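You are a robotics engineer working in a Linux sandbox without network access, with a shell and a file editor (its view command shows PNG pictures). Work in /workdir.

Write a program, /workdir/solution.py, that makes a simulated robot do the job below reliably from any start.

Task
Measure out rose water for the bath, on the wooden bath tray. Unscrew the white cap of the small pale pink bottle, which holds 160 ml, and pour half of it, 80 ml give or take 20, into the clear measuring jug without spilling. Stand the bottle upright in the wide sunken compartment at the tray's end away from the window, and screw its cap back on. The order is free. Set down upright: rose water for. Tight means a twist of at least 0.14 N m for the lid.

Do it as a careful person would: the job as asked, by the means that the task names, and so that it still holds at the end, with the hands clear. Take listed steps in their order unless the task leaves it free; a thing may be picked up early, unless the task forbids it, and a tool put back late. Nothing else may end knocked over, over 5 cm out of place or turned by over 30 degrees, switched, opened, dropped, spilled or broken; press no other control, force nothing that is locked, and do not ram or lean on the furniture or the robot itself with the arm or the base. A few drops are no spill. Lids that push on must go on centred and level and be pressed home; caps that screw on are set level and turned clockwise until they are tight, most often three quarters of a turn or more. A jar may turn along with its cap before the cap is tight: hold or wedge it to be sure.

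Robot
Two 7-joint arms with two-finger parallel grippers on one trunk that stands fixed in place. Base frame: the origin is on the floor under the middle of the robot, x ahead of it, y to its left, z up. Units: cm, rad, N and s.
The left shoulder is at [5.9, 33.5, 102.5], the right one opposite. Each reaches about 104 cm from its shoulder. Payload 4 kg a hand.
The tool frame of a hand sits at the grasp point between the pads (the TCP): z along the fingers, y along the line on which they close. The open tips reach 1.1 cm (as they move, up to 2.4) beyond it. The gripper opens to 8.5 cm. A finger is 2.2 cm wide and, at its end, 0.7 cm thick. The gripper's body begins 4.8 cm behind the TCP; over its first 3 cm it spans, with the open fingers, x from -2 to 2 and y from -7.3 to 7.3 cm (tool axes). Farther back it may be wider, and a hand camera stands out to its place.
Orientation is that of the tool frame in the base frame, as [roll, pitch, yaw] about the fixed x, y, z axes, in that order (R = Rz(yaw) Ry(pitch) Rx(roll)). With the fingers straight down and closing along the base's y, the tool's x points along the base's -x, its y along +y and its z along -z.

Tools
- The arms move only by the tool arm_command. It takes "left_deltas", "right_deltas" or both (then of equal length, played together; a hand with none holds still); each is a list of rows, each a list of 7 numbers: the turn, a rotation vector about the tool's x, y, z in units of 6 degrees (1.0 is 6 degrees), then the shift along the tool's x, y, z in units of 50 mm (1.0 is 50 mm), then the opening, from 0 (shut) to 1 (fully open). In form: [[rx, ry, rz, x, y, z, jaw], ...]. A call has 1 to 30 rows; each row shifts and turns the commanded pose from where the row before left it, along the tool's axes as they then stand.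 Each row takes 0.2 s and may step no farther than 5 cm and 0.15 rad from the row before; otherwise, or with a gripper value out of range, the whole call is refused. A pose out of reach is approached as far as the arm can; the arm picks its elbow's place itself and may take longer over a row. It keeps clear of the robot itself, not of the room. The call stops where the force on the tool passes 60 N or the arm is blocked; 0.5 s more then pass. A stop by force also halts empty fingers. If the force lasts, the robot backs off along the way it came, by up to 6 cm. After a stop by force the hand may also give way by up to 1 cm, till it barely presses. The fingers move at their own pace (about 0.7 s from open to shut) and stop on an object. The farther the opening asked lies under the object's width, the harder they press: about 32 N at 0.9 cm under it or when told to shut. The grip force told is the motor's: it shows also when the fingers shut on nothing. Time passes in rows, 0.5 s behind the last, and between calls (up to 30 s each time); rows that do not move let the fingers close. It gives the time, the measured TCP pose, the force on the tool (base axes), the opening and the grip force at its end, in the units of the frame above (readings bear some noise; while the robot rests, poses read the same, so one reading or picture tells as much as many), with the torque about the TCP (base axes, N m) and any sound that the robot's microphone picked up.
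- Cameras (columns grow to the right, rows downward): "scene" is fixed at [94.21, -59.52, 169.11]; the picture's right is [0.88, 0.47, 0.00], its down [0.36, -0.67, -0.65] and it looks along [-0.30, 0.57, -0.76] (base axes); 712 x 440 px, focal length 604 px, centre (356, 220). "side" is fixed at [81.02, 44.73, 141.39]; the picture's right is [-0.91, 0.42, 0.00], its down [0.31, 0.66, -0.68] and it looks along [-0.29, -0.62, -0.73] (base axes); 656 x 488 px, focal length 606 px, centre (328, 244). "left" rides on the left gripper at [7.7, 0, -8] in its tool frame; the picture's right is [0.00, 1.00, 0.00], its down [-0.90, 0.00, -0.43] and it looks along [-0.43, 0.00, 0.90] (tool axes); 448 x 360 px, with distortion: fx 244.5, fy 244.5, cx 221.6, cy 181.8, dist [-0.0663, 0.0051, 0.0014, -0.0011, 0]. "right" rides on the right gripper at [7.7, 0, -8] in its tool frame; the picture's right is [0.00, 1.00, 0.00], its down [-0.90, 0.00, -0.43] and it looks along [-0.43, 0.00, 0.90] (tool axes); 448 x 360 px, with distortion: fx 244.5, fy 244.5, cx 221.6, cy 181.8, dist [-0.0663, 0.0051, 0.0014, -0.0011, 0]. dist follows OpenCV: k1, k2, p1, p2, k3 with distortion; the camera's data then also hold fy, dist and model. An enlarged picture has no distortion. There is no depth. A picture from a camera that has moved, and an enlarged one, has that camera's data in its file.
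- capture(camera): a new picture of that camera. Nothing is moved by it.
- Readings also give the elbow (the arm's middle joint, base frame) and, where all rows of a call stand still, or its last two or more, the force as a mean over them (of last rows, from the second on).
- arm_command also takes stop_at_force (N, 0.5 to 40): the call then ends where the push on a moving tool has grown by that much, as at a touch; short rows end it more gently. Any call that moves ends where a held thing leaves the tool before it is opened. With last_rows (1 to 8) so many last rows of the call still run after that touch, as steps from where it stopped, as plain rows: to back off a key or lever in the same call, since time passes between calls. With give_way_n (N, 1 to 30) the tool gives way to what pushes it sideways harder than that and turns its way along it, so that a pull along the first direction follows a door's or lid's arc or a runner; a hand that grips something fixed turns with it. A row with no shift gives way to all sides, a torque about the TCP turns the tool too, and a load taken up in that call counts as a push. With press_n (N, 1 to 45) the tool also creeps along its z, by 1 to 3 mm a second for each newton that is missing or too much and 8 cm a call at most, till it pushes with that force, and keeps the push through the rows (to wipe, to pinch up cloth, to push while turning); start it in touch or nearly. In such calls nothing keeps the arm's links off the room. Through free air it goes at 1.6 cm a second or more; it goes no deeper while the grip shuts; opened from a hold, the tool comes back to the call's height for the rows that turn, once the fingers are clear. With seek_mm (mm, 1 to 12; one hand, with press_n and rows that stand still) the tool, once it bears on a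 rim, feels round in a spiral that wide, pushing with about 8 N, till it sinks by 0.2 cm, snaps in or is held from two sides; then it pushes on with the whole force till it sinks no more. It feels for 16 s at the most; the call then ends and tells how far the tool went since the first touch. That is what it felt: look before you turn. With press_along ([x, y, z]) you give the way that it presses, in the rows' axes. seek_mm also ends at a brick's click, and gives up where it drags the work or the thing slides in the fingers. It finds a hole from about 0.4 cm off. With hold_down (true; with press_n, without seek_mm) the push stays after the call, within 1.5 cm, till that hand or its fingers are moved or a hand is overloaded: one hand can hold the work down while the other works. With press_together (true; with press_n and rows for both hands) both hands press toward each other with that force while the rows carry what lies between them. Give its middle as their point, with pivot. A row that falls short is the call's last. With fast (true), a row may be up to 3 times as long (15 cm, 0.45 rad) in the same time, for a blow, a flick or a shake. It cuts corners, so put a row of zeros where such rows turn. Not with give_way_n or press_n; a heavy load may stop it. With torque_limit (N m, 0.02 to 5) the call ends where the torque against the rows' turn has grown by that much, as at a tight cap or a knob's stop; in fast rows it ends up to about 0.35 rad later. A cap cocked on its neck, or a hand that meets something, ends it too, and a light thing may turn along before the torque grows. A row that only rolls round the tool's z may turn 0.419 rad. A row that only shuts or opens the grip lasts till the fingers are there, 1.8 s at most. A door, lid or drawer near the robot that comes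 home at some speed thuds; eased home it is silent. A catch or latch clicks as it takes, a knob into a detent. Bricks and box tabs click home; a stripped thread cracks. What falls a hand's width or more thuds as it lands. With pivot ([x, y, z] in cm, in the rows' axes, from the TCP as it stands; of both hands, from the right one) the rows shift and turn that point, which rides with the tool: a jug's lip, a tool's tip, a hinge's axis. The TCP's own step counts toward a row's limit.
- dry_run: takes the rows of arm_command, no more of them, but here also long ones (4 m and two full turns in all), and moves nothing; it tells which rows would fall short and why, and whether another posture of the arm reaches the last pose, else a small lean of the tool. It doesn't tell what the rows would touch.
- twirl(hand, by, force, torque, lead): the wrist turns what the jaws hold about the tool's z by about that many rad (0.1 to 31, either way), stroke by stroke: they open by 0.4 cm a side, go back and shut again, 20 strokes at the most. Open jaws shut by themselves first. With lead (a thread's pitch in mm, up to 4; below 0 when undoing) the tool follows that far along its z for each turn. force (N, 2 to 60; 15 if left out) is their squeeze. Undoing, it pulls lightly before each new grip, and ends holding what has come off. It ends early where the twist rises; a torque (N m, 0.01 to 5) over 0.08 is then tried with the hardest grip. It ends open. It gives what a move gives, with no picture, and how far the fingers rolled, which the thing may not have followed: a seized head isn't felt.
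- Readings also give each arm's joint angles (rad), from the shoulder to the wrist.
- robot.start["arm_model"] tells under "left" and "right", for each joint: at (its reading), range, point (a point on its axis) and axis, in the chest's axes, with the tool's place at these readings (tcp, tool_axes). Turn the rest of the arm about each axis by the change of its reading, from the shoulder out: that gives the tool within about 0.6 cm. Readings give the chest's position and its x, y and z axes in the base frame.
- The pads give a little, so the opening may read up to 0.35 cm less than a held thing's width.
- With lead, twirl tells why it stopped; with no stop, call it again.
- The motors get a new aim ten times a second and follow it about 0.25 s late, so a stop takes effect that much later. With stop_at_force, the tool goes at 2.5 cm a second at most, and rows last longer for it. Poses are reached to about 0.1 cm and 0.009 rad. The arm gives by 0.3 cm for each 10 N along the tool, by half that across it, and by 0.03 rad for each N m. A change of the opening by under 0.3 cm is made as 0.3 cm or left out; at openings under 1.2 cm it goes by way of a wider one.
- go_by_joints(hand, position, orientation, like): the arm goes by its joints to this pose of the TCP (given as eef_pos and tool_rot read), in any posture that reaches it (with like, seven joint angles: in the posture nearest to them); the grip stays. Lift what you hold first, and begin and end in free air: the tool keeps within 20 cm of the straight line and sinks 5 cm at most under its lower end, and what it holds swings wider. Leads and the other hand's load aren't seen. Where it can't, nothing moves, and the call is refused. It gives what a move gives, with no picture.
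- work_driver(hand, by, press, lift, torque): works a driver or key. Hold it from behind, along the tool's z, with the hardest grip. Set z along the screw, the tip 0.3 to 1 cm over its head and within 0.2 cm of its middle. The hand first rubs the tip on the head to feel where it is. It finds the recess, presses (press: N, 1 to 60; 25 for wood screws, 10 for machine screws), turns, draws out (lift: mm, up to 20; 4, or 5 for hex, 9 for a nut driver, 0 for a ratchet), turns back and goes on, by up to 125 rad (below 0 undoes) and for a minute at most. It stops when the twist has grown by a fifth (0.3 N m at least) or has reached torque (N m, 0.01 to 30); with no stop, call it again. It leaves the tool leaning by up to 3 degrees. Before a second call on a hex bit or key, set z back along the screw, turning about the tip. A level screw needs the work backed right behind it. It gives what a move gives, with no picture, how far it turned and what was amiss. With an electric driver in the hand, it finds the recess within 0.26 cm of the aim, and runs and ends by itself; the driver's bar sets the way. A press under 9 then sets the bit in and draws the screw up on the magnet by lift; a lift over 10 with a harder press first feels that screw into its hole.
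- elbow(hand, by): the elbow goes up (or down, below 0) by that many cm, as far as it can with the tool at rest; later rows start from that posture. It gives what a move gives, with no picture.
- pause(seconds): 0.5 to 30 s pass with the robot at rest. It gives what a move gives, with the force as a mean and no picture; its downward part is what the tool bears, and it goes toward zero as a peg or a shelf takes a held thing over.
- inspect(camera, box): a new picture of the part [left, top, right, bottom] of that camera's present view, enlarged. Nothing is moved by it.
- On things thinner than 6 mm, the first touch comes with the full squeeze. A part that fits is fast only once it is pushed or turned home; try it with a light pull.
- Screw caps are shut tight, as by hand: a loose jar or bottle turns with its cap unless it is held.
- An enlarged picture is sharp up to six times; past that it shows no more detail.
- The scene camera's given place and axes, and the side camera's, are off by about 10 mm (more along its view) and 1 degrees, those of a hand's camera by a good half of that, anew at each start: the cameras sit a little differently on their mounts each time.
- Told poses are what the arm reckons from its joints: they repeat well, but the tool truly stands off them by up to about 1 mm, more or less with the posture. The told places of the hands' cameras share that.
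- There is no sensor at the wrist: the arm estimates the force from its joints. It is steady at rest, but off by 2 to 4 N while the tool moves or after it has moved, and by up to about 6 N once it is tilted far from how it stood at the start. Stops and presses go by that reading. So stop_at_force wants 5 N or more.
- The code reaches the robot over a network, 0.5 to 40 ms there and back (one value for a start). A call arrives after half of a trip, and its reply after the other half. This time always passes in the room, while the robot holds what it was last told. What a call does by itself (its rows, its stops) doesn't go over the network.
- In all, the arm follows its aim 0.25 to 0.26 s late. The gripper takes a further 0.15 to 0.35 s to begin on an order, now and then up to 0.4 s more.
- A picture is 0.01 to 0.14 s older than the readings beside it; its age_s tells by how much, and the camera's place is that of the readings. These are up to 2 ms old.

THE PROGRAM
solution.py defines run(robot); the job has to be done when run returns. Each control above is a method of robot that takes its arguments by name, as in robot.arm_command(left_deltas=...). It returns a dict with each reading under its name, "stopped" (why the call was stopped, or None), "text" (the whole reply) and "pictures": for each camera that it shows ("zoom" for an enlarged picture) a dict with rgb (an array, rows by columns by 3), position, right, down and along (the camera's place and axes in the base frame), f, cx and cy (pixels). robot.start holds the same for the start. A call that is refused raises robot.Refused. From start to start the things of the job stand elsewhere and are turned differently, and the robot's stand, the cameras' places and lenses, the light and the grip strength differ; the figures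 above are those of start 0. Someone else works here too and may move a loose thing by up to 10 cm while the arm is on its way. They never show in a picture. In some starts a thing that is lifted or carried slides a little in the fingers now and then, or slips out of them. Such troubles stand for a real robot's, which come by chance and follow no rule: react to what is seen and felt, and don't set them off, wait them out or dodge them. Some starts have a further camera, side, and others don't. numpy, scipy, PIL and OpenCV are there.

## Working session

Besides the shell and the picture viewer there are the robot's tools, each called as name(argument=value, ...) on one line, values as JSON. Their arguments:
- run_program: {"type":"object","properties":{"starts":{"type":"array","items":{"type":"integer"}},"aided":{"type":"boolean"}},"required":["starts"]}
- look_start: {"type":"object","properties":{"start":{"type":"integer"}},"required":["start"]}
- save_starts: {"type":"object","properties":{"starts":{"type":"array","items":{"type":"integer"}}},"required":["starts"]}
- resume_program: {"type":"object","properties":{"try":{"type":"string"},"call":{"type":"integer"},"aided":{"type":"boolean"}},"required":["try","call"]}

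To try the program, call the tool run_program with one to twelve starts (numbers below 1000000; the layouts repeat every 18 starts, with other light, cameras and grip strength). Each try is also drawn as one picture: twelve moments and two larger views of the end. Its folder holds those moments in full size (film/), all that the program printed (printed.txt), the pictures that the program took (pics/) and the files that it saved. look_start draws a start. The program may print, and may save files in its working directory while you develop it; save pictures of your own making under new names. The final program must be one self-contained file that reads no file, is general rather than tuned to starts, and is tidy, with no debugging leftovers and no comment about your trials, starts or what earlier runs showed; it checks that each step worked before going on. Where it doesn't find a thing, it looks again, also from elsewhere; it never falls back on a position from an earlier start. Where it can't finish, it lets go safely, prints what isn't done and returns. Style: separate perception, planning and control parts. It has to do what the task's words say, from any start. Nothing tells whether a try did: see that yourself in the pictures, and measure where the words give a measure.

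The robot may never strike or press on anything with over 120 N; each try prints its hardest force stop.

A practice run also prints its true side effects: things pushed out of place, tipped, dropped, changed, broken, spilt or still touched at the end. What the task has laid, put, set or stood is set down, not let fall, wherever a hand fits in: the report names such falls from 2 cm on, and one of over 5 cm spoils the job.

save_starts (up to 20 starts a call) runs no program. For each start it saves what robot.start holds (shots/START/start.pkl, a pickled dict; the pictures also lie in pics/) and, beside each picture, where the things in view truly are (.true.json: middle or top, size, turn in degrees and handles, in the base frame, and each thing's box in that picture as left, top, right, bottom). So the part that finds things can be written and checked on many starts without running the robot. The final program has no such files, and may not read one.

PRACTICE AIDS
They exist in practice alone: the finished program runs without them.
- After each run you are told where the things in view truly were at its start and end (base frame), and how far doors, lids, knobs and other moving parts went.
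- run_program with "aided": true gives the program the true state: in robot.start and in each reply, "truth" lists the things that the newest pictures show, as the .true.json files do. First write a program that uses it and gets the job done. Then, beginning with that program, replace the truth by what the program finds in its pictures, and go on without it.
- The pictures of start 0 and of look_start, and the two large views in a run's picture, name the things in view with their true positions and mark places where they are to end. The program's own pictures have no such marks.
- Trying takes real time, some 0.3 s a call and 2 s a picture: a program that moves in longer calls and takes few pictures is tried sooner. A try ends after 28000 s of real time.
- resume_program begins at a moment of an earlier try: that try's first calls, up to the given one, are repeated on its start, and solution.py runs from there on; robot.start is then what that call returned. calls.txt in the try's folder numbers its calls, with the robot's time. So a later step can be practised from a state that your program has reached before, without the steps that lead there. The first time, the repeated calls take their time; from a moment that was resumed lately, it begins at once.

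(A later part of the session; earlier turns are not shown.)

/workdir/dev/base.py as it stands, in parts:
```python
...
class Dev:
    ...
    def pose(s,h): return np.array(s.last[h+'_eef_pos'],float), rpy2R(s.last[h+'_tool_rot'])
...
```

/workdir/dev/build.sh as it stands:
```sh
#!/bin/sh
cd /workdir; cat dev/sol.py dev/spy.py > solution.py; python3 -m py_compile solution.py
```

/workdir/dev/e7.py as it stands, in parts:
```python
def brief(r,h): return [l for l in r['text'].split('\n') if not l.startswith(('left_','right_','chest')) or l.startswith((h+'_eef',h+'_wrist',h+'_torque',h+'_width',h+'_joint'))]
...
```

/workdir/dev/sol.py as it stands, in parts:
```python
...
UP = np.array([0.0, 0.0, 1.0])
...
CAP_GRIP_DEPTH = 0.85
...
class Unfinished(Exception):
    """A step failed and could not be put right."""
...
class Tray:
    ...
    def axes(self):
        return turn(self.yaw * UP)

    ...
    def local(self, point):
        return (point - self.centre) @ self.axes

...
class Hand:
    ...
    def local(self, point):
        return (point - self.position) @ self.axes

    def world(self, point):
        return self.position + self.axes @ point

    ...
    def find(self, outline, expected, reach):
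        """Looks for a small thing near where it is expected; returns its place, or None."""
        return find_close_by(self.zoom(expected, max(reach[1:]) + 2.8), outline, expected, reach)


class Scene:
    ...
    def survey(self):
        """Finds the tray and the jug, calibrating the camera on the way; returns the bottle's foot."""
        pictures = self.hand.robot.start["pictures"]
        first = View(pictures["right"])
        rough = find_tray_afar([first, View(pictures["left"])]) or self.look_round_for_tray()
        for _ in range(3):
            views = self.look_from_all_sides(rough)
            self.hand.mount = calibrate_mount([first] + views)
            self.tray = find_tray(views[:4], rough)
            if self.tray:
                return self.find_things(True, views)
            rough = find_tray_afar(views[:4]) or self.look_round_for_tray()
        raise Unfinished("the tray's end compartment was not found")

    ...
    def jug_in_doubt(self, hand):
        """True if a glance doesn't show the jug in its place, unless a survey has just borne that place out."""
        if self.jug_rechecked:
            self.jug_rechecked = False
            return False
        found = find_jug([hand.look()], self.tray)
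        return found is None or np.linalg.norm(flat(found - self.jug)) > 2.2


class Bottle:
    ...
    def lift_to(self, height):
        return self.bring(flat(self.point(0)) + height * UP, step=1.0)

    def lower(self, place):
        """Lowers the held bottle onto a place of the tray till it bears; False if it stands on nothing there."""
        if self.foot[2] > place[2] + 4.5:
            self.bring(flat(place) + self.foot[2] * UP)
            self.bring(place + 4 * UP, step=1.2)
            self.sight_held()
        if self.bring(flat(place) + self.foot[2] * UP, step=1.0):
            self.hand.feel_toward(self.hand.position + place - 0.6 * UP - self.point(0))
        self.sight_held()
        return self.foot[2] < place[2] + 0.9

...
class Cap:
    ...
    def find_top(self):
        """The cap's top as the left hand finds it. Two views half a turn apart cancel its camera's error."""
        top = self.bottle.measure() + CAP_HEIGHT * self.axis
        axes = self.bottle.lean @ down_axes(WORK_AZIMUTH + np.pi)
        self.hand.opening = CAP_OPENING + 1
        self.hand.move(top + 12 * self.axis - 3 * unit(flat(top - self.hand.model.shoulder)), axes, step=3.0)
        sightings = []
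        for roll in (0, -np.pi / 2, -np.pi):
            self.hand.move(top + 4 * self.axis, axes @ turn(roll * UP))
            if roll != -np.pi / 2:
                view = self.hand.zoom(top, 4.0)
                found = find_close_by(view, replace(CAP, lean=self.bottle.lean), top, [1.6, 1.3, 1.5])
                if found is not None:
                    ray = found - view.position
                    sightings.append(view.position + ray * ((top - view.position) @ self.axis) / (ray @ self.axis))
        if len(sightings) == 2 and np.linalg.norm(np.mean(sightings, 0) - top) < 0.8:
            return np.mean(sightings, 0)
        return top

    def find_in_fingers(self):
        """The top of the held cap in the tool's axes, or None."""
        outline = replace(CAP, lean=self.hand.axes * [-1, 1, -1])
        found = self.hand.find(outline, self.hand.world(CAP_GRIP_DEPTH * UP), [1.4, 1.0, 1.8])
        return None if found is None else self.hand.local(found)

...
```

run_program(starts=[4,9], aided=true)

```text
start 4: the program ran to its end; ended at 200 s after 96 calls; force stops 0; side effects: none; picture: runs/013_start4/film.png
truly, at the start (base frame, cm): rose water bottle middle [74.6, 0.2, 66.2], turned -70.0 degrees; measuring jug middle [76.2, 11.0, 64.6], turned 0.0 degrees; bath tray's end compartment top [63.0, 6.0, 57.0], turned -90.0 degrees; lid middle [74.6, 0.2, 73.1], turned -70.0 degrees
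truly, at the end (base frame, cm): rose water bottle middle [63.5, 6.6, 64.4], turned -75.0 degrees; measuring jug middle [76.2, 11.0, 64.6], turned 0.0 degrees; bath tray's end compartment top [63.0, 6.0, 57.0], turned -90.0 degrees; lid middle [63.5, 6.6, 71.3], turned -31.0 degrees; strawberry middle [87.4, 2.6, 60.3], turned 70.0 degrees; bunch of grapes middle [88.8, 6.7, 60.9], turned -80.0 degrees; cheese slice middle [89.5, -1.3, 60.6], turned -78.0 degrees; cheese slice middle [89.5, -1.1, 60.2], turned -83.0 degrees; snack plate middle [89.8, 3.8, 59.8], turned -90.0 degrees; strawberry middle [92.0, 3.6, 60.3], turned -78.0 degrees; chocolate bar middle [95.5, 2.7, 60.4], turned -101.0 degrees
truly, parts that move: wire book rest turns from 0 (shut) to 35 (open) degrees: -0 at the start, -0 to -0 on the way, -0 at the end
Done.

start 9: the program ran to its end; ended at 201 s after 98 calls; force stops 0; side effects: none; picture: runs/013_start9/film.png
truly, at the start (base frame, cm): rose water bottle middle [85.6, -10.2, 66.2], turned -80.0 degrees; measuring jug middle [86.2, 1.0, 64.6], turned 0.0 degrees; bath tray's end compartment top [73.0, -4.0, 57.0], turned -90.0 degrees
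truly, at the end (base frame, cm): rose water bottle middle [72.3, 0.8, 64.4], turned -75.0 degrees; measuring jug middle [86.2, 1.0, 64.6], turned 0.0 degrees; bath tray's end compartment top [73.0, -4.0, 57.0], turned -90.0 degrees; lid middle [72.3, 0.8, 71.3], turned -62.0 degrees; strawberry middle [97.4, -7.4, 60.3], turned 70.0 degrees; bunch of grapes middle [98.8, -3.3, 60.9], turned -80.0 degrees; cheese slice middle [99.5, -11.3, 60.6], turned -78.0 degrees; cheese slice middle [99.5, -11.1, 60.2], turned -83.0 degrees; snack plate middle [99.8, -6.2, 59.8], turned -90.0 degrees; strawberry middle [102.0, -6.4, 60.3], turned -78.0 degrees
truly, parts that move: wire book rest turns from 0 (shut) to 35 (open) degrees: -0 at the start, -0 to -0 on the way, -0 at the end
Done.
```

```bash
cd /workdir && cat > dev/brief.sh <<'E'
#!/bin/sh
# brief.sh RUN FROM TO : compact log
awk -v a=${2:-0} -v b=${3:-9999} '/^[0-9]+ /{n=$1} n>=a && n<=b' /workdir/runs/$1/log.txt | grep -v " inspect \(left\|right\)\| capture " | sed 's/ q \[[^]]*\]//; s/ J\[[^]]*\]t0y0//; s/; the commanded pose.*//; s/stopped in row/stop/' | cut -c1-${4:-230}
E
chmod +x dev/brief.sh; dev/brief.sh 013_start4 11
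```

```text
11 t39.0 take>approach>move right [64.19, -5.57, 67.81] w 6.63 F [-3.3, -0.5, -1.1]  B[74.6, 0.2, 66.2]t0y-70 L[74.6, 0.2, 73.1]t0y-70 
    search CAP [74.33 -0.03 73.96] off [-0.17 -0.37 -0.  ] score 0.66  0.3s
    search JUG [74.45 10.45 59.05] off [-0.39  4.32  0.19] score 0.51  0.2s
14 t40.6 take>approach>move right [69.22, -3.07, 67.31] w 6.59 F [-4.2, -1.9, -0.4]  B[74.6, 0.2, 66.2]t0y-70 L[74.6, 0.2, 73.1]t0y-70 
    search CAP [74.43  0.02 73.95] off [ 0.1   0.06 -0.01] score 0.62  0.2s
16 t42.2 take>approach>move right [74.34, 0.15, 66.54] w 6.63 F [-3.7, -0.5, -0.2]  B[74.6, 0.2, 66.2]t0y-70 L[74.6, 0.2, 73.1]t0y-70 
    search CAP [74.43  0.13 73.92] off [ 0.01  0.1  -0.05] score 0.58  0.2s
18 t43.1 take>close>move right [74.46, -0.0, 66.54] w 6.63 F [-2.6, -0.7, -0.3]  B[74.6, 0.2, 66.2]t0y-70 L[74.6, 0.2, 73.1]t0y-70 
19 t44.9 take>close>grip>stay right [74.45, 0.02, 66.55] w 4.67 F [-2.6, -0.8, -0.6]  B[74.6, 0.2, 66.2]t0y-70 L[74.6, 0.2, 73.1]t0y-70 
    search CAP [74.45  0.06 73.91] off [ 0.02 -0.07 -0.06] score 0.58  0.1s
    level 10.500000000000007 163 ml
22 t46.3 stand_at>carry>lift_to>bring>shift right [74.44, 0.02, 68.52] w 4.67 F [-3.1, 0.1, -3.8]  B[74.6, 0.2, 68.1]t0y-70 L[74.6, 0.2, 75.1]t0y-70 
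    search CAP [74.39  0.07 75.87] off [-0.05 -0.   -0.01] score 0.61  0.1s
24 t47.1 stand_at>carry>lift_to>bring>shift right [74.47, 0.05, 68.59] w 4.67 F [-3.2, -0.5, -3.8]  B[74.6, 0.2, 68.2]t0y-70 L[74.6, 0.2, 75.2]t0y-70 
25 t51.2 stand_at>carry right [62.75, 6.27, 68.78] w 4.67 F [-2.3, -1.1, -3.6]  B[62.9, 6.4, 68.4]t0y-70 L[62.9, 6.4, 75.4]t0y-70 
    search CAP [62.68  6.3  76.13] off [-0.01 -0.   -0.  ] score 0.63  0.1s
27 t52.1 stand_at>set_down>lower>bring>shift right [62.77, 6.25, 68.75] w 4.67 F [-2.3, -1.1, -2.8]  B[62.9, 6.4, 68.4]t0y-70 L[62.9, 6.4, 75.3]t0y-70 
28 t57.1 stand_at>set_down>lower>feel_toward right [62.71, 6.19, 64.78] w 4.67 F [-2.1, -1.0, 1.5]  B[62.8, 6.4, 64.4]t0y-70 L[62.8, 6.4, 71.4]t0y-70 ["stop 23 (right hand): the force on the tool changed by as much as was asked
    search CAP [62.68  6.24 72.12] off [ 0.01  0.01 -0.01] score 0.57  0.2s
30 t58.4 stand_at>set_down>grip>stay right [62.71, 6.18, 64.78] w 6.59 F [-2.1, -1.1, 1.4]  B[62.8, 6.3, 64.4]t0y-70 L[62.8, 6.3, 71.3]t0y-70 
31 t59.7 stand_at>set_down>stay right [62.71, 6.18, 64.78] w 6.59 F [-2.1, -1.1, 1.4]  B[62.8, 6.3, 64.4]t0y-70 L[62.8, 6.3, 71.3]t0y-70 
    search CAP [62.62  6.22 72.11] off [-0.05 -0.02 -0.05] score 0.57  0.1s
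33 t60.6 stand_at>set_down>close>move right [62.54, 6.23, 64.68] w 6.59 F [-2.6, -0.4, 0.4]  B[62.8, 6.3, 64.4]t0y-70 L[62.8, 6.3, 71.3]t0y-70 
34 t62.4 stand_at>set_down>close>grip>stay right [62.55, 6.2, 64.69] w 4.67 F [-2.7, -0.2, 0.9]  B[62.8, 6.4, 64.4]t0y-70 L[62.8, 6.5, 71.4]t0y-70 
    search CAP [62.59  6.34 72.16] off [-0.04  0.12 -0.  ] score 0.58  0.1s
36 t63.2 tip>move right [62.55, 6.2, 64.69] w 4.67 F [-3.2, 0.1, 1.3]  B[62.8, 6.4, 64.4]t0y-70 L[62.8, 6.4, 71.4]t0y-70 
    search CAP [62.62  6.33 72.15] off [ 0.03 -0.02 -0.01] score 0.58  0.1s
    search CAP [62.62  6.33 72.15] off [ 0.04 -0.03 -0.01] score 0.58  0.1s
39 t65.8 unscrew>find_top>move left [59.95, 7.56, 84.12] w 5.83 F [-2.2, -0.6, -0.9]  B[62.8, 6.4, 64.4]t0y-70 L[62.8, 6.4, 71.4]t0y-70 
40 t67.6 unscrew>find_top>move left [62.67, 6.41, 76.21] w 5.83 F [-0.5, -0.1, -0.5]  B[62.8, 6.4, 64.4]t0y-70 L[62.8, 6.4, 71.4]t0y-70 
    search CAP [61.9   5.77 73.49] off [-0.72 -0.56  1.34] score 0.65  0.3s
42 t71.2 unscrew>find_top>move left [62.57, 6.29, 76.24] w 5.83 F [-1.8, 0.0, -1.2]  B[62.8, 6.4, 64.4]t0y-70 L[62.8, 6.4, 71.4]t0y-70 
43 t74.5 unscrew>find_top>move left [62.65, 6.23, 76.1] w 5.83 F [-1.7, 1.1, -1.3]  B[62.8, 6.4, 64.4]t0y-70 L[62.8, 6.4, 71.4]t0y-70 
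    search CAP [63.38  7.16 73.25] off [0.76 0.83 1.1 ] score 0.77  0.2s
45 t76.0 unscrew>move left [62.63, 6.54, 72.95] w 5.83 F [-1.4, -0.6, 0.0]  B[62.8, 6.4, 64.4]t0y-70 L[62.8, 6.4, 71.4]t0y-70 
46 t77.3 unscrew>grip>stay left [62.68, 6.49, 73.0] w 2.72 F [0.1, -2.1, 0.2]  B[62.8, 6.4, 64.4]t1y-70 L[62.7, 6.5, 71.4]t1y-70 
47 t102.2 unscrew>twirl_off>twirl left [62.74, 6.43, 73.81] w 2.72 F [-0.8, 0.0, -1.8]  B[62.8, 6.4, 64.4]t0y-70 L[62.7, 6.4, 72.1]t0y-120 ['fingers rolled: -5.411', 'strokes: 3', 'stopped: it has come off its thread and is still 
    search CAP [61.89  6.52 73.83] off [-0.85  0.09  0.87] score 0.66  0.2s
    in fingers [ 0.83 -0.21 -0.02]
49 t103.9 unscrew>shift left [62.72, 6.45, 78.85] w 2.72 F [-1.5, 0.1, -0.4]  B[62.8, 6.4, 64.4]t0y-70 L[62.7, 6.4, 77.2]t0y-120 
    search RING [62.72  6.37 70.09] off [0.13 0.02 0.04] score 0.69  0.2s
51 t106.2 unscrew>move left [55.56, 17.28, 88.16] w 2.72 F [-0.7, -0.6, 0.5]  B[62.8, 6.4, 64.4]t0y-70 L[55.5, 17.3, 86.5]t0y-120 
52 t107.0 tip>move right [62.55, 6.19, 64.69] w 4.67 F [-3.7, -1.0, -1.4]  B[62.8, 6.4, 64.4]t0y-70 L[55.6, 17.2, 86.5]t0y-120 
53 t111.3 measure_out>pour>swing left [67.75, 25.94, 94.35] w 2.72 F [-2.9, -0.6, -2.0]  B[62.8, 6.4, 64.4]t0y-70 L[68.1, 25.2, 92.9]t30y-163 
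54 t112.6 measure_out>pour>lift_to>bring>shift right [62.49, 6.14, 67.72] w 4.67 F [-2.5, -1.6, -4.8]  B[62.7, 6.4, 67.5]t0y-70 L[68.1, 25.1, 92.9]t30y-163 
    search RING [62.72  6.41 73.07] off [ 0.2   0.14 -0.02] score 0.70  0.2s
56 t116.1 measure_out>pour>lift_to>bring>shift right [62.51, 6.16, 80.83] w 4.6 F [-3.3, -1.6, -5.1]  B[62.7, 6.3, 80.5]t1y-75 L[68.1, 25.1, 92.9]t30y-163 
57 t118.3 measure_out>pour right [77.57, 2.22, 79.83] w 4.6 F [-3.0, -0.4, -3.1]  B[77.8, 2.4, 79.5]t1y-85 L[68.1, 25.1, 92.9]t30y-163 
    search RING [77.87  2.39 85.06] off [-0.01 -0.06 -0.12] score 0.56  0.2s
    search JUG [74.19 12.45 59.52] off [-0.66  6.32  0.66] score 0.64  0.2s
60 t125.2 measure_out>pour>tip_out right [77.47, 2.49, 74.66] w 4.6 F [-2.4, -2.4, -3.2]  B[77.9, 1.7, 74.7]t86y-144 L[68.1, 25.1, 92.9]t30y-163 
61 t130.7 measure_out>pour>tip_out right [77.62, 2.48, 74.62] w 4.6 F [-3.6, -1.4, -2.8]  B[78.0, 1.7, 74.6]t87y-145 L[68.1, 25.1, 92.9]t30y-163 
62 t136.2 measure_out>pour>tip_out right [77.54, 2.35, 80.06] w 4.6 F [-3.7, -0.4, -3.6]  B[77.6, 2.4, 79.2]t3y-85 L[68.1, 25.1, 92.9]t30y-163 
    search RING [77.48  2.37 84.52] off [-0.3  -0.15 -0.76] score 0.56  0.2s
64 t139.2 measure_out>pour right [62.64, 6.16, 81.51] w 4.6 F [-2.4, -0.7, -2.7]  B[62.7, 6.2, 80.6]t3y-75 L[68.1, 25.1, 92.9]t30y-163 
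65 t140.7 measure_out>pour>set_down>lower>bring>shift right [62.73, 6.24, 81.64] w 4.6 F [-3.8, -0.2, -3.5]  B[62.7, 6.3, 80.7]t3y-75 L[68.1, 25.1, 92.9]t30y-163 
66 t143.4 measure_out>pour>set_down>lower>bring>shift right [62.61, 6.33, 69.51] w 4.6 F [-2.5, -0.1, -1.1]  B[62.6, 6.4, 68.6]t3y-75 L[68.1, 25.1, 92.9]t30y-164 
    search RING [62.33  6.29 74.2 ] off [-0.26 -0.02  0.23] score 0.67  0.2s
68 t144.3 measure_out>pour>set_down>lower>bring>shift right [62.92, 6.26, 69.59] w 4.6 F [-4.4, -0.8, -2.5]  B[62.9, 6.4, 68.7]t3y-75 L[68.1, 25.1, 92.9]t30y-164 
69 t149.7 measure_out>pour>set_down>lower>feel_toward right [63.13, 6.33, 65.39] w 4.6 F [-3.0, -1.1, 0.5]  B[63.2, 6.4, 64.5]t3y-75 L[68.1, 25.1, 92.9]t30y-164 ["stop 25 (right hand): the force on the tool changed by as much as w
    search RING [62.87  6.33 70.09] off [0.05 0.04 0.01] score 0.69  0.2s
71 t151.0 measure_out>pour>set_down>grip>stay right [63.13, 6.33, 65.38] w 6.63 F [-3.1, 0.0, 0.0]  B[63.5, 6.6, 64.4]t0y-75 L[68.1, 25.1, 92.9]t30y-164 
72 t152.3 measure_out>pour>set_down>stay right [63.13, 6.33, 65.38] w 6.63 F [-3.1, 0.0, 0.0]  B[63.5, 6.6, 64.4]t0y-75 L[68.1, 25.1, 92.9]t30y-164 
    search RING [63.39  6.5  70.1 ] off [0.51 0.17 0.04] score 0.68  0.2s
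74 t153.3 measure_out>pour>set_down>close>move right [63.34, 6.51, 64.82] w 6.63 F [-2.8, -0.8, -0.3]  B[63.5, 6.6, 64.4]t0y-75 L[68.1, 25.1, 92.9]t30y-164 
75 t154.9 measure_out>pour>set_down>close>grip>stay right [63.32, 6.49, 64.8] w 4.6 F [-3.0, -1.2, 0.0]  B[63.5, 6.7, 64.4]t0y-75 L[68.1, 25.1, 92.9]t30y-164 
    search RING [63.44  6.63 70.06] off [ 0.05  0.13 -0.  ] score 0.67  0.2s
    level 5.400000000000004 82 ml
78 t155.9 tip>move right [63.32, 6.49, 64.8] w 4.6 F [-3.0, -1.2, -0.1]  B[63.5, 6.7, 64.4]t0y-75 L[68.1, 25.1, 92.9]t30y-164 
79 t160.9 screw_on>swing left [56.47, 17.64, 88.16] w 2.72 F [-0.2, -0.3, -0.7]  B[63.5, 6.7, 64.4]t0y-75 L[56.5, 17.6, 86.5]t0y-120 
    search RING [63.44  6.63 70.06] off [-0.  0.  0.] score 0.67  0.2s
81 t163.4 screw_on>set_on_neck>move left [63.48, 6.61, 78.72] w 2.72 F [-0.8, 0.9, -0.5]  B[63.5, 6.7, 64.4]t0y-75 L[63.5, 6.6, 77.0]t1y-120 
    search CAP [62.63  6.74 78.74] off [-0.86  0.14  0.87] score 0.65  0.2s
    in fingers [ 0.85 -0.17 -0.03]
83 t164.7 screw_on>set_on_neck>move left [63.41, 6.7, 75.82] w 2.72 F [-0.6, 0.0, 0.1]  B[63.5, 6.7, 64.4]t0y-75 L[63.4, 6.7, 74.2]t0y-120 
84 t168.8 screw_on>set_on_neck>feel_toward left [63.48, 6.69, 73.31] w 2.72 F [-1.5, 1.1, -1.4]  B[63.5, 6.7, 64.4]t0y-75 L[63.5, 6.7, 71.7]t0y-120 ["stop 16 (left hand): the force on the tool changed by as much as was asked
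85 t170.1 screw_on>set_on_neck>grip>stay left [63.41, 6.77, 73.33] w 4.85 F [-1.8, 1.2, -2.4]  B[63.5, 6.7, 64.4]t0y-75 L[63.5, 6.7, 71.7]t0y-120 
86 t170.8 screw_on>set_on_neck>move left [63.55, 6.66, 73.22] w 4.85 F [-2.5, 1.5, -1.3]  B[63.5, 6.7, 64.4]t0y-75 L[63.5, 6.7, 71.7]t0y-120 
87 t189.9 screw_on>twirl left [63.49, 6.73, 73.0] w 4.12 F [-0.2, 3.5, 0.0]  B[63.5, 6.7, 64.4]t0y-75 L[63.5, 6.7, 71.4]t0y-31 ['fingers rolled: 4.747', 'strokes: 3', 'stopped: the twist at the wrist rose to the torque asked for']
88 t191.1 screw_on>let_go>grip>stay left [63.49, 6.73, 73.0] w 4.85 F [-0.1, 3.4, -0.1]  B[63.5, 6.7, 64.4]t0y-75 L[63.5, 6.7, 71.4]t0y-31 
89 t192.6 screw_on>let_go>shift left [63.44, 6.7, 77.97] w 4.85 F [-1.8, 0.0, -0.9]  B[63.5, 6.7, 64.4]t0y-75 L[63.5, 6.7, 71.4]t0y-31 
    search CAP [63.35  6.59 72.1 ] off [-0.09 -0.04 -0.06] score 0.53  0.1s
91 t195.0 screw_on>move left [56.49, 17.64, 88.21] w 4.85 F [-1.9, 0.6, -0.3]  B[63.5, 6.6, 64.4]t0y-75 L[63.5, 6.7, 71.4]t0y-31 
92 t195.7 tip>move right [63.32, 6.49, 64.79] w 4.6 F [-4.5, -1.7, -0.7]  B[63.5, 6.7, 64.4]t0y-75 L[63.5, 6.7, 71.4]t0y-31 
93 t196.8 release_bottle>let_go>grip>stay right [63.32, 6.48, 64.78] w 6.63 F [-4.4, -1.6, -1.0]  B[63.5, 6.6, 64.4]t0y-75 L[63.5, 6.6, 71.3]t0y-31 
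94 t198.5 release_bottle>let_go>shift right [53.08, 0.54, 64.78] w 6.63 F [-2.1, -0.9, -0.1]  B[63.5, 6.6, 64.4]t0y-75 L[63.5, 6.6, 71.3]t0y-31 
    search CAP [63.22  6.43 72.17] off [-0.13 -0.15  0.  ] score 0.65  0.2s
96 t200.2 release_bottle>shift right [53.04, 0.44, 74.79] w 6.63 F [-2.4, -1.5, -2.5]  B[63.5, 6.6, 64.4]t0y-75 L[63.5, 6.6, 71.3]t0y-31 
PRINT Done.
```

```bash
cd /workdir && python3 - <<'E'
s = open('dev/sol.py').read()
def rep(a, b):
    global s
    assert s.count(a) == 1, (s.count(a), a)
    s = s.replace(a, b)
rep('''            return False
        self.lift_to(height)
        corners = []''', '''            return False
        corners = []''')
rep('''        for _ in range(3):
            if not self.held or self.lower(place) or not self.held:
                break
            self.lift_to(self.foot[2] + 1)
            place = place - 0.7 * self.scene.tray.axes[:, 0] * np.sign(self.scene.tray.local(self.foot)[0])
        else:
            raise Unfinished("the bottle would not stand level on the tray")
        was_held''', '''        for along in (0, -1.2, 1.2):
            if not self.held or self.lower(place + along * self.scene.tray.axes[:, 0]):
                break
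            self.lift_to(self.foot[2] + 1)
        else:
            raise Unfinished("the bottle would not stand level on the tray")
        was_held''')
rep('''"""Lowers the held bottle onto a place of the tray till it bears; False if it stands on nothing there."""''',
    '''"""Lowers the held bottle onto a place of the tray till it bears; False if it hangs on an edge."""''')
rep("return self.foot[2] < place[2] + 0.9", "return not self.held or self.foot[2] < place[2] + 0.9")
rep("top, [1.6, 1.3, 1.5])", "top, [2.0, 1.3, 2.2])")
rep('''        found = self.hand.find(outline, self.hand.world(CAP_GRIP_DEPTH * UP), [1.4, 1.0, 1.8])
''', '''        found = self.hand.find(outline, self.hand.world(CAP_GRIP_DEPTH * UP), [2.0, 1.2, 2.8])
''')
open('dev/sol.py', 'w').write(s)
E
dev/build.sh
```

```text
(no output)
```

run_program(starts=[3,5,6,10,11,12,13,14,16,17,18,19], aided=true)

```text
start 3: the program ran to its end; ended at 204 s after 97 calls; force stops 0; side effects: none; picture: runs/014_start3/film.png
truly, at the start (base frame, cm): rose water bottle middle [83.5, -5.3, 66.2], turned 2.0 degrees; measuring jug middle [86.2, 6.0, 64.6], turned 0.0 degrees; bath tray's end compartment top [73.0, 1.0, 57.0], turned -90.0 degrees
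truly, at the end (base frame, cm): rose water bottle middle [72.3, 5.7, 64.4], turned 1.0 degrees; measuring jug middle [86.2, 6.0, 64.6], turned 0.0 degrees; bath tray's end compartment top [73.0, 1.0, 57.0], turned -90.0 degrees; lid middle [72.3, 5.7, 71.3], turned 20.0 degrees; strawberry middle [97.4, -2.4, 60.3], turned 70.0 degrees; bunch of grapes middle [98.8, 1.7, 60.9], turned -80.0 degrees; cheese slice middle [99.5, -6.3, 60.6], turned -78.0 degrees; cheese slice middle [99.5, -6.1, 60.2], turned -83.0 degrees; snack plate middle [99.8, -1.2, 59.8], turned -90.0 degrees; strawberry middle [102.0, -1.4, 60.3], turned -78.0 degrees
truly, parts that move: wire book rest turns from 0 (shut) to 35 (open) degrees: -0 at the start, -0 to -0 on the way, -0 at the end
Done.

start 5: the program ran to its end; ended at 229 s after 130 calls; force stops 0; side effects: none; picture: runs/014_start5/film.png
truly, at the start (base frame, cm): rose water bottle middle [84.1, -4.4, 66.2], turned 107.0 degrees; measuring jug middle [86.2, 6.0, 64.6], turned 0.0 degrees; bath tray's end compartment top [73.0, 1.0, 57.0], turned -90.0 degrees; lid middle [84.1, -4.4, 73.1], turned 107.0 degrees
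truly, at the end (base frame, cm): rose water bottle middle [72.5, 5.7, 64.4], turned 105.0 degrees; measuring jug middle [86.2, 6.0, 64.6], turned 0.0 degrees; bath tray's end compartment top [73.0, 1.0, 57.0], turned -90.0 degrees; lid middle [72.5, 5.7, 71.3], turned 115.0 degrees; strawberry middle [97.4, -2.4, 60.3], turned 70.0 degrees; bunch of grapes middle [98.8, 1.7, 60.9], turned -80.0 degrees; cheese slice middle [99.5, -6.2, 60.6], turned -78.0 degrees; cheese slice middle [99.5, -6.1, 60.2], turned -83.0 degrees; snack plate middle [99.8, -1.2, 59.8], turned -90.0 degrees; strawberry middle [102.0, -1.4, 60.3], turned -78.0 degrees
truly, parts that move: wire book rest turns from 0 (shut) to 35 (open) degrees: -0 at the start, -0 to -0 on the way, -0 at the end
Done.

start 6: the program ran to its end; ended at 197 s after 95 calls; force stops 0; side effects: none; picture: runs/014_start6/film.png
truly, at the start (base frame, cm): rose water bottle middle [76.8, -7.0, 66.2], turned 140.0 degrees; measuring jug middle [81.2, 6.0, 64.6], turned 0.0 degrees; bath tray's end compartment top [68.0, 1.0, 57.0], turned -90.0 degrees; lid middle [76.8, -7.0, 73.1], turned 140.0 degrees
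truly, at the end (base frame, cm): rose water bottle middle [67.8, 0.9, 64.4], turned 135.0 degrees; measuring jug middle [81.2, 6.0, 64.6], turned 0.0 degrees; bath tray's end compartment top [68.0, 1.0, 57.0], turned -90.0 degrees; lid middle [67.8, 0.9, 71.3], turned 154.0 degrees; strawberry middle [92.4, -2.4, 60.3], turned 70.0 degrees; bunch of grapes middle [93.8, 1.7, 60.9], turned -80.0 degrees; cheese slice middle [94.5, -6.2, 60.6], turned -78.0 degrees; cheese slice middle [94.5, -6.1, 60.2], turned -83.0 degrees; snack plate middle [94.8, -1.2, 59.8], turned -90.0 degrees; strawberry middle [97.0, -1.4, 60.3], turned -78.0 degrees
truly, parts that move: wire book rest turns from 0 (shut) to 35 (open) degrees: -0 at the start, -0 to -0 on the way, -0 at the end
Done.

start 10: the program ran to its end; ended at 225 s after 108 calls; force stops 0; side effects: none; picture: runs/014_start10/film.png
truly, at the start (base frame, cm): rose water bottle middle [85.0, -7.0, 66.2], turned 46.0 degrees; measuring jug middle [86.2, 6.0, 64.6], turned 0.0 degrees; bath tray's end compartment top [73.0, 1.0, 57.0], turned -90.0 degrees
truly, at the end (base frame, cm): rose water bottle middle [73.1, 6.2, 64.4], turned 45.0 degrees; measuring jug middle [86.2, 6.0, 64.6], turned 0.0 degrees; bath tray's end compartment top [73.0, 1.0, 57.0], turned -90.0 degrees; lid middle [73.1, 6.2, 71.3], turned 65.0 degrees; strawberry middle [97.4, -2.4, 60.3], turned 70.0 degrees; bunch of grapes middle [98.8, 1.7, 60.9], turned -80.0 degrees; cheese slice middle [99.5, -6.2, 60.6], turned -78.0 degrees; cheese slice middle [99.5, -6.1, 60.2], turned -83.0 degrees; snack plate middle [99.8, -1.2, 59.8], turned -90.0 degrees; strawberry middle [102.0, -1.4, 60.3],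 turned -78.0 degrees
truly, parts that move: wire book rest turns from 0 (shut) to 35 (open) degrees: -0 at the start, -0 to -0 on the way, -0 at the end
Done.

start 11: the program ran to its end; ended at 198 s after 95 calls; force stops 0; side effects: none; picture: runs/014_start11/film.png
truly, at the start (base frame, cm): rose water bottle middle [80.3, -11.3, 66.2], turned -16.0 degrees; measuring jug middle [81.2, 1.0, 64.6], turned 0.0 degrees; bath tray's end compartment top [68.0, -4.0, 57.0], turned -90.0 degrees; lid middle [80.3, -11.3, 73.1], turned -16.0 degrees
truly, at the end (base frame, cm): rose water bottle middle [68.0, -3.0, 64.4], turned -15.0 degrees; measuring jug middle [81.2, 1.0, 64.6], turned 0.0 degrees; bath tray's end compartment top [68.0, -4.0, 57.0], turned -90.0 degrees; lid middle [68.9, 1.9, 57.8], turned 0.0 degrees; strawberry middle [92.4, -7.4, 60.3], turned 70.0 degrees; bunch of grapes middle [93.8, -3.3, 60.9], turned -80.0 degrees; snack plate middle [94.8, -6.2, 59.8], turned -90.0 degrees; cheese slice middle [94.5, -11.2, 60.6], turned -78.0 degrees; cheese slice middle [94.5, -11.1, 60.2], turned -83.0 degrees; strawberry middle [97.0, -6.4, 60.3], turned -78.0 degrees; chocolate bar middle [100.5, -7.3, 60.4], turned -101.0 degrees; bath tray middle [99.4, -4.0, 58.0], turned -90.0 degrees; crumpled wrapper middle [102.8, 3.6, 59.9], turned -80.0 degrees; crumpled tissue middle [105.4, -0.9, 60.4], turned -20.0 degrees; orange slice middle [109.6, -2.5, 73.3], turned -97.0 degrees; wine glass middle [111.2, -2.4, 69.7], turned -90.0 degrees
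truly, parts that move: wire book rest turns from 0 (shut) to 35 (open) degrees: -0 at the start, -0 to -0 on the way, -0 at the end
Trouble: the bottle's cap was not seen
Not done: standing the bottle; screwing the cap on tight

start 12: the program ran to its end; ended at 183 s after 95 calls; force stops 0; side effects: rose water/cap on the floor; picture: runs/014_start12/film.png
truly, at the start (base frame, cm): rose water bottle middle [79.5, -10.2, 66.2], turned -162.0 degrees; measuring jug middle [81.2, 1.0, 64.6], turned 0.0 degrees; bath tray's end compartment top [68.0, -4.0, 57.0], turned -90.0 degrees; lid middle [79.5, -10.2, 73.1], turned -162.0 degrees
truly, at the end (base frame, cm): rose water bottle middle [67.7, -3.1, 64.4], turned -163.0 degrees; measuring jug middle [81.2, 1.0, 64.6], turned 0.0 degrees; bath tray's end compartment top [68.0, -4.0, 57.0], turned -90.0 degrees; strawberry middle [92.4, -7.4, 60.3], turned 70.0 degrees; bunch of grapes middle [93.8, -3.3, 60.9], turned -80.0 degrees; snack plate middle [94.8, -6.2, 59.8], turned -90.0 degrees; cheese slice middle [94.5, -11.2, 60.6], turned -78.0 degrees; cheese slice middle [94.5, -11.1, 60.2], turned -83.0 degrees; strawberry middle [97.0, -6.4, 60.3], turned -78.0 degrees; chocolate bar middle [100.5, -7.3, 60.4], turned -101.0 degrees; bath tray middle [99.4, -4.0, 58.0], turned -90.0 degrees; crumpled wrapper middle [102.8, 3.6, 59.9], turned -80.0 degrees; crumpled tissue middle [105.4, -0.9, 60.4], turned -20.0 degrees; orange slice middle [109.6, -2.5, 73.3], turned -97.0 degrees; wine glass middle [111.2, -2.4, 69.7], turned -90.0 degrees; lime slice middle [111.3, -2.4, 72.1], turned -95.0 degrees
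truly, parts that move: wire book rest turns from 0 (shut) to 35 (open) degrees: -0 at the start, -0 to -0 on the way, -0 at the end
Trouble: the bottle's cap was not seen
Not done: standing the bottle; screwing the cap on tight

start 13: the program ran to its end; ended at 202 s after 97 calls; force stops 0; side effects: none; picture: runs/014_start13/film.png
truly, at the start (base frame, cm): rose water bottle middle [80.6, -6.3, 66.2], turned -102.0 degrees; measuring jug middle [86.2, 6.0, 64.6], turned 0.0 degrees; bath tray's end compartment top [73.0, 1.0, 57.0], turned -90.0 degrees; lid middle [80.7, -6.3, 73.2], turned -102.0 degrees
truly, at the end (base frame, cm): rose water bottle middle [72.5, 5.9, 64.4], turned -106.0 degrees; measuring jug middle [86.2, 6.0, 64.6], turned 0.0 degrees; bath tray's end compartment top [73.0, 1.0, 57.0], turned -90.0 degrees; lid middle [72.5, 5.9, 71.3], turned -86.0 degrees; strawberry middle [97.4, -2.4, 60.3], turned 70.0 degrees; bunch of grapes middle [98.8, 1.7, 60.9], turned -80.0 degrees; cheese slice middle [99.5, -6.3, 60.6], turned -78.0 degrees; cheese slice middle [99.5, -6.1, 60.2], turned -83.0 degrees; snack plate middle [99.8, -1.2, 59.8], turned -90.0 degrees; strawberry middle [102.0, -1.4, 60.3], turned -78.0 degrees
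truly, parts that move: wire book rest turns from 0 (shut) to 35 (open) degrees: -0 at the start, -0 to -0 on the way, -0 at the end
Done.

start 14: the program ran to its end; ended at 246 s after 112 calls; force stops 0; side effects: none; picture: runs/014_start14/film.png
truly, at the start (base frame, cm): rose water bottle middle [70.6, 0.0, 66.2], turned -52.0 degrees; measuring jug middle [76.2, 11.0, 64.6], turned 0.0 degrees; bath tray's end compartment top [63.0, 6.0, 57.0], turned -90.0 degrees; lid middle [70.6, 0.0, 73.1], turned -52.0 degrees
truly, at the end (base frame, cm): rose water bottle middle [63.3, 6.4, 64.4], turned -45.0 degrees; measuring jug middle [76.2, 11.0, 64.6], turned 0.0 degrees; bath tray's end compartment top [63.0, 6.0, 57.0], turned -90.0 degrees; lid middle [63.3, 6.4, 71.3], turned -12.0 degrees; strawberry middle [87.4, 2.6, 60.3], turned 70.0 degrees; bunch of grapes middle [88.8, 6.7, 60.9], turned -80.0 degrees; cheese slice middle [89.5, -1.3, 60.6], turned -78.0 degrees; cheese slice middle [89.5, -1.1, 60.2], turned -83.0 degrees; snack plate middle [89.8, 3.8, 59.8], turned -90.0 degrees; strawberry middle [92.0, 3.6, 60.3], turned -78.0 degrees; chocolate bar middle [95.5, 2.7, 60.4], turned -101.0 degrees
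truly, parts that move: wire book rest turns from 0 (shut) to 35 (open) degrees: -0 at the start, -0 to -0 on the way, -0 at the end
Done.

start 16: the program ran to its end; ended at 70 s after 47 calls; force stops 0; side effects: rose water tipped; picture: runs/014_start16/film.png
truly, at the start (base frame, cm): rose water bottle middle [72.2, -1.4, 66.2], turned 106.0 degrees; measuring jug middle [76.2, 11.0, 64.6], turned 0.0 degrees; bath tray's end compartment top [63.0, 6.0, 57.0], turned -90.0 degrees; lid middle [72.2, -1.4, 73.1], turned 106.0 degrees
truly, at the end (base frame, cm): rose water bottle middle [61.2, 0.6, 60.7], turned 27.0 degrees; measuring jug middle [76.2, 11.0, 64.6], turned 0.0 degrees; bath tray's end compartment top [63.0, 6.0, 57.0], turned -90.0 degrees; lid middle [56.8, -4.6, 62.1], turned 27.0 degrees; strawberry middle [87.4, 2.6, 60.3], turned 70.0 degrees; bunch of grapes middle [88.8, 6.7, 60.9], turned -80.0 degrees; cheese slice middle [89.5, -1.2, 60.6], turned -78.0 degrees; cheese slice middle [89.5, -1.1, 60.2], turned -83.0 degrees; snack plate middle [89.8, 3.8, 59.8], turned -90.0 degrees; strawberry middle [92.0, 3.6, 60.3], turned -78.0 degrees
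truly, parts that move: wire book rest turns from 0 (shut) to 35 (open) degrees: -0 at the start, -0 to -0 on the way, -0 at the end
Trouble: the bottle would not stand level on the tray
Not done: pouring half of the rose water; standing the bottle

start 17: the program ran to its end; ended at 195 s after 95 calls; force stops 0; side effects: none; picture: runs/014_start17/film.png
truly, at the start (base frame, cm): rose water bottle middle [76.8, -11.5, 66.2], turned 59.0 degrees; measuring jug middle [81.2, 1.0, 64.6], turned 0.0 degrees; bath tray's end compartment top [68.0, -4.0, 57.0], turned -90.0 degrees; lid middle [76.8, -11.5, 73.1], turned 59.0 degrees
truly, at the end (base frame, cm): rose water bottle middle [67.3, -3.2, 64.4], turned 49.0 degrees; measuring jug middle [81.2, 1.0, 64.6], turned 0.0 degrees; bath tray's end compartment top [68.0, -4.0, 57.0], turned -90.0 degrees; lid middle [67.3, -3.2, 71.3], turned 58.0 degrees; strawberry middle [92.4, -7.4, 60.3], turned 70.0 degrees; bunch of grapes middle [93.8, -3.3, 60.9], turned -80.0 degrees; cheese slice middle [94.5, -11.2, 60.6], turned -78.0 degrees; cheese slice middle [94.5, -11.1, 60.2], turned -83.0 degrees; snack plate middle [94.8, -6.2, 59.8], turned -90.0 degrees; strawberry middle [97.0, -6.4, 60.3], turned -78.0 degrees
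truly, parts that move: wire book rest turns from 0 (shut) to 35 (open) degrees: -0 at the start, -0 to -0 on the way, -0 at the end
Done.

start 18: the program ran to its end; ended at 238 s after 110 calls; force stops 0; side effects: none; picture: runs/014_start18/film.png
truly, at the start (base frame, cm): rose water bottle middle [76.2, -3.7, 66.2], turned 140.0 degrees; measuring jug middle [81.2, 6.0, 64.6], turned 0.0 degrees; bath tray's end compartment top [68.0, 1.0, 57.0], turned -90.0 degrees; lid middle [76.2, -3.7, 73.1], turned 140.0 degrees
truly, at the end (base frame, cm): rose water bottle middle [67.2, 0.7, 64.4], turned 134.0 degrees; measuring jug middle [81.2, 6.0, 64.6], turned 0.0 degrees; bath tray's end compartment top [68.0, 1.0, 57.0], turned -90.0 degrees; lid middle [67.2, 0.7, 71.3], turned 154.0 degrees; strawberry middle [92.4, -2.4, 60.3], turned 70.0 degrees; bunch of grapes middle [93.8, 1.7, 60.9], turned -80.0 degrees; cheese slice middle [94.5, -6.2, 60.6], turned -78.0 degrees; cheese slice middle [94.5, -6.1, 60.2], turned -83.0 degrees; snack plate middle [94.8, -1.2, 59.8], turned -90.0 degrees; strawberry middle [97.0, -1.4, 60.3], turned -78.0 degrees
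truly, parts that move: wire book rest turns from 0 (shut) to 35 (open) degrees: -0 at the start, -0 to -0 on the way, -0 at the end
Done.

start 19: the program ran to its end; ended at 242 s after 112 calls; force stops 0; side effects: none; picture: runs/014_start19/film.png
truly, at the start (base frame, cm): rose water bottle middle [82.4, -3.0, 66.2], turned -166.0 degrees; measuring jug middle [86.2, 6.0, 64.6], turned 0.0 degrees; bath tray's end compartment top [73.0, 1.0, 57.0], turned -90.0 degrees; lid middle [82.4, -3.0, 73.1], turned -166.0 degrees
truly, at the end (base frame, cm): rose water bottle middle [72.6, 6.0, 64.4], turned -172.0 degrees; measuring jug middle [86.2, 6.0, 64.6], turned 0.0 degrees; bath tray's end compartment top [73.0, 1.0, 57.0], turned -90.0 degrees; lid middle [72.6, 6.0, 71.3], turned -157.0 degrees; strawberry middle [97.4, -2.4, 60.3], turned 70.0 degrees; bunch of grapes middle [98.8, 1.7, 60.9], turned -80.0 degrees; cheese slice middle [99.5, -6.2, 60.6], turned -78.0 degrees; cheese slice middle [99.5, -6.1, 60.2], turned -83.0 degrees; snack plate middle [99.8, -1.2, 59.8], turned -90.0 degrees; strawberry middle [102.0, -1.4, 60.3], turned -78.0 degrees
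truly, parts that move: wire book rest turns from 0 (shut) to 35 (open) degrees: -0 at the start, -0 to -0 on the way, -0 at the end
Done.
```

```bash
cd /workdir; echo "== 11"; dev/brief.sh 014_start11 76 200 260; echo "== 12"; dev/brief.sh 014_start12 76 200 260
```

```text
== 11
    level 5.350000000000003 81 ml
77 t165.2 tip>move right [67.8, -2.95, 64.83] w 4.6 F [1.8, -1.3, -1.5]  B[67.9, -2.9, 64.4]t0y-15 L[73.0, 15.0, 93.0]t29y62 
78 t168.2 screw_on>swing left [60.82, 8.1, 88.27] w 2.72 F [1.5, 0.1, 0.4]  B[67.9, -2.9, 64.4]t0y-15 L[60.8, 7.9, 86.8]t0y22 
    search RING [67.82 -2.86 70.17] off [ 0.03  0.01 -0.02] score 0.70  0.1s
80 t170.5 screw_on>set_on_neck>move left [68.1, -2.68, 79.07] w 2.72 F [0.7, -0.6, 0.9]  B[67.9, -2.9, 64.4]t1y-15 L[68.0, -2.9, 77.7]t0y22 
    search CAP [69.2  -2.81 78.99] off [ 1.1  -0.11  0.77] score 0.58  0.2s
    in fingers [0.23 1.09 0.09]
82 t171.8 screw_on>set_on_neck>move left [68.03, -2.07, 76.33] w 2.72 F [0.6, 0.4, 0.3]  B[67.9, -2.9, 64.4]t1y-15 L[67.9, -2.2, 75.2]t0y21 
83 t175.9 screw_on>set_on_neck>feel_toward left [68.1, -2.19, 73.71] w 2.72 F [0.3, 1.5, 2.0]  B[68.0, -3.0, 64.4]t0y-15 L[68.0, -2.3, 72.6]t0y21 ["stop 16 (left hand): the force on the tool changed by as much as was asked
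84 t177.1 screw_on>set_on_neck>grip>stay left [68.01, -2.13, 73.69] w 4.81 F [1.5, 0.6, 1.3]  B[67.9, -3.0, 64.4]t0y-15 L[68.9, 1.9, 57.8]t180y0 ['heard: thud']
85 t177.9 screw_on>set_on_neck>move left [68.16, -2.83, 73.6] w 4.81 F [1.5, -0.2, -0.3]  B[67.9, -3.0, 64.4]t0y-15 L[68.9, 1.9, 57.8]t180y0 
86 t190.0 screw_on>twirl left [68.1, -2.76, 73.64] w 3.36 F [0.6, -0.3, 1.6]  B[67.9, -3.0, 64.4]t0y-15 L[68.9, 1.9, 57.8]t180y0 ['fingers rolled: 0.017', 'strokes: 2', 'stopped: the twist at the wrist rose to the torque asked for']
87 t191.1 screw_on>let_go>grip>stay left [68.1, -2.76, 73.65] w 4.77 F [0.5, -0.4, 1.5]  B[67.9, -3.0, 64.4]t0y-15 L[68.9, 1.9, 57.8]t180y0 
88 t192.6 screw_on>let_go>shift left [68.05, -2.84, 78.68] w 4.77 F [1.2, 0.3, 0.1]  B[67.9, -3.0, 64.4]t0y-15 L[68.9, 1.9, 57.8]t180y0 
    search CAP [67.44 -3.13 71.93] off [-0.35 -0.26 -0.36] score 0.39 REJECTED 0.1s
    search CAP [68.26 -2.44 71.31] off [ 0.48  0.43 -0.98] score 0.39 REJECTED 0.2s
91 t193.6 tip>move right [67.81, -2.98, 64.82] w 4.6 F [0.6, -3.1, -3.1]  B[67.9, -3.0, 64.4]t0y-15 L[68.9, 1.9, 57.8]t180y0 
PRINT Trouble: the bottle's cap was not seen
92 t194.9 release_bottle>let_go>grip>stay right [67.81, -2.98, 64.81] w 6.63 F [1.7, -2.9, -2.9]  B[68.0, -3.0, 64.4]t0y-15 L[68.9, 1.9, 57.8]t180y0 
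93 t196.7 release_bottle>let_go>shift right [57.5, -8.96, 64.89] w 6.63 F [0.7, -2.5, -4.4]  B[68.0, -3.0, 64.4]t0y-15 L[68.9, 1.9, 57.8]t180y0 
    search CAP [68.11 -2.41 71.65] off [ 0.32  0.46 -0.45] score 0.41 REJECTED 0.2s
95 t198.3 release_bottle>shift right [57.39, -8.85, 74.9] w 6.63 F [0.8, -1.9, -1.7]  B[68.0, -3.0, 64.4]t0y-15 L[68.9, 1.9, 57.8]t180y0 
PRINT Not done: standing the bottle; screwing the cap on tight
== 12
    level 5.5000000000000036 83 ml
77 t150.6 tip>move right [67.92, -3.0, 64.68] w 4.65 F [-2.6, -2.2, 2.4]  B[67.7, -3.1, 64.4]t0y-163 L[73.2, 15.1, 92.7]t30y101 
78 t154.2 screw_on>swing left [60.81, 7.97, 88.2] w 2.76 F [2.1, 0.7, -0.4]  B[67.7, -3.1, 64.4]t0y-163 L[60.8, 8.0, 86.5]t0y117 
    search RING [67.84 -2.95 70.02] off [ 0.07  0.06 -0.06] score 0.70  0.2s
80 t156.7 screw_on>set_on_neck>move left [67.61, -3.1, 78.84] w 2.76 F [0.6, 1.0, 1.0]  B[67.7, -3.1, 64.4]t0y-163 L[67.6, -3.1, 77.2]t1y117 
    search CAP [67.45 -4.45 75.69] off [-0.18 -1.35 -2.3 ] score 0.60  0.2s
    in fingers [-0.9  -1.02  3.15]
82 t157.9 screw_on>set_on_neck>move left [67.21, -2.27, 77.52] w 2.76 F [0.7, -0.8, 1.1]  B[67.7, -3.1, 64.4]t0y-163 L[67.2, -2.2, 75.8]t0y117 
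83 t161.4 screw_on>set_on_neck>feel_toward left [67.21, -2.26, 74.53] w 2.76 F [2.3, 1.3, 0.5]  B[67.7, -3.1, 64.4]t0y-163 L[67.2, -2.3, 72.9]t0y117 
84 t162.5 screw_on>set_on_neck>grip>stay left [67.21, -2.26, 74.53] w 4.83 F [2.1, 1.1, 0.5]  B[67.7, -3.1, 64.4]t0y-163 ['heard: thud, thud']
85 t163.4 screw_on>set_on_neck>move left [67.61, -3.08, 73.23] w 4.83 F [1.9, -0.1, -1.3]  B[67.7, -3.1, 64.4]t0y-163 
86 t175.0 screw_on>twirl left [67.67, -3.12, 73.23] w 3.4 F [0.3, -0.1, -0.6]  B[67.7, -3.1, 64.4]t0y-163 ['fingers rolled: 0.035', 'strokes: 2', 'stopped: the twist at the wrist rose to the torque asked for']
87 t176.1 screw_on>let_go>grip>stay left [67.67, -3.12, 73.23] w 4.81 F [0.2, 0.0, -0.4]  B[67.7, -3.1, 64.4]t0y-163 
88 t177.6 screw_on>let_go>shift left [67.69, -3.11, 78.23] w 4.81 F [1.4, 1.5, 1.9]  B[67.7, -3.1, 64.4]t0y-163 
    search CAP [67.57 -3.07 71.74] off [-0.2  -0.06 -0.44] score 0.43 REJECTED 0.1s
    search CAP [67.6  -3.09 71.73] off [-0.17 -0.09 -0.44] score 0.44 REJECTED 0.2s
91 t178.6 tip>move right [67.94, -2.98, 64.68] w 4.6 F [-1.8, -1.2, 2.3]  B[67.7, -3.1, 64.4]t0y-163 
PRINT Trouble: the bottle's cap was not seen
92 t179.7 release_bottle>let_go>grip>stay right [67.94, -2.98, 64.69] w 6.65 F [-1.7, -1.2, 2.3]  B[67.7, -3.1, 64.4]t0y-163 
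93 t181.6 release_bottle>let_go>shift right [57.48, -9.13, 64.56] w 6.65 F [-1.8, -0.5, 2.0]  B[67.7, -3.1, 64.4]t0y-163 
    search CAP [68.28 -2.49 71.55] off [ 0.51  0.52 -0.55] score 0.41 REJECTED 0.2s
95 t183.3 release_bottle>shift right [57.43, -9.16, 74.62] w 6.65 F [-2.5, -0.8, 0.3]  B[67.7, -3.1, 64.4]t0y-163 
PRINT Not done: standing the bottle; screwing the cap on tight
```

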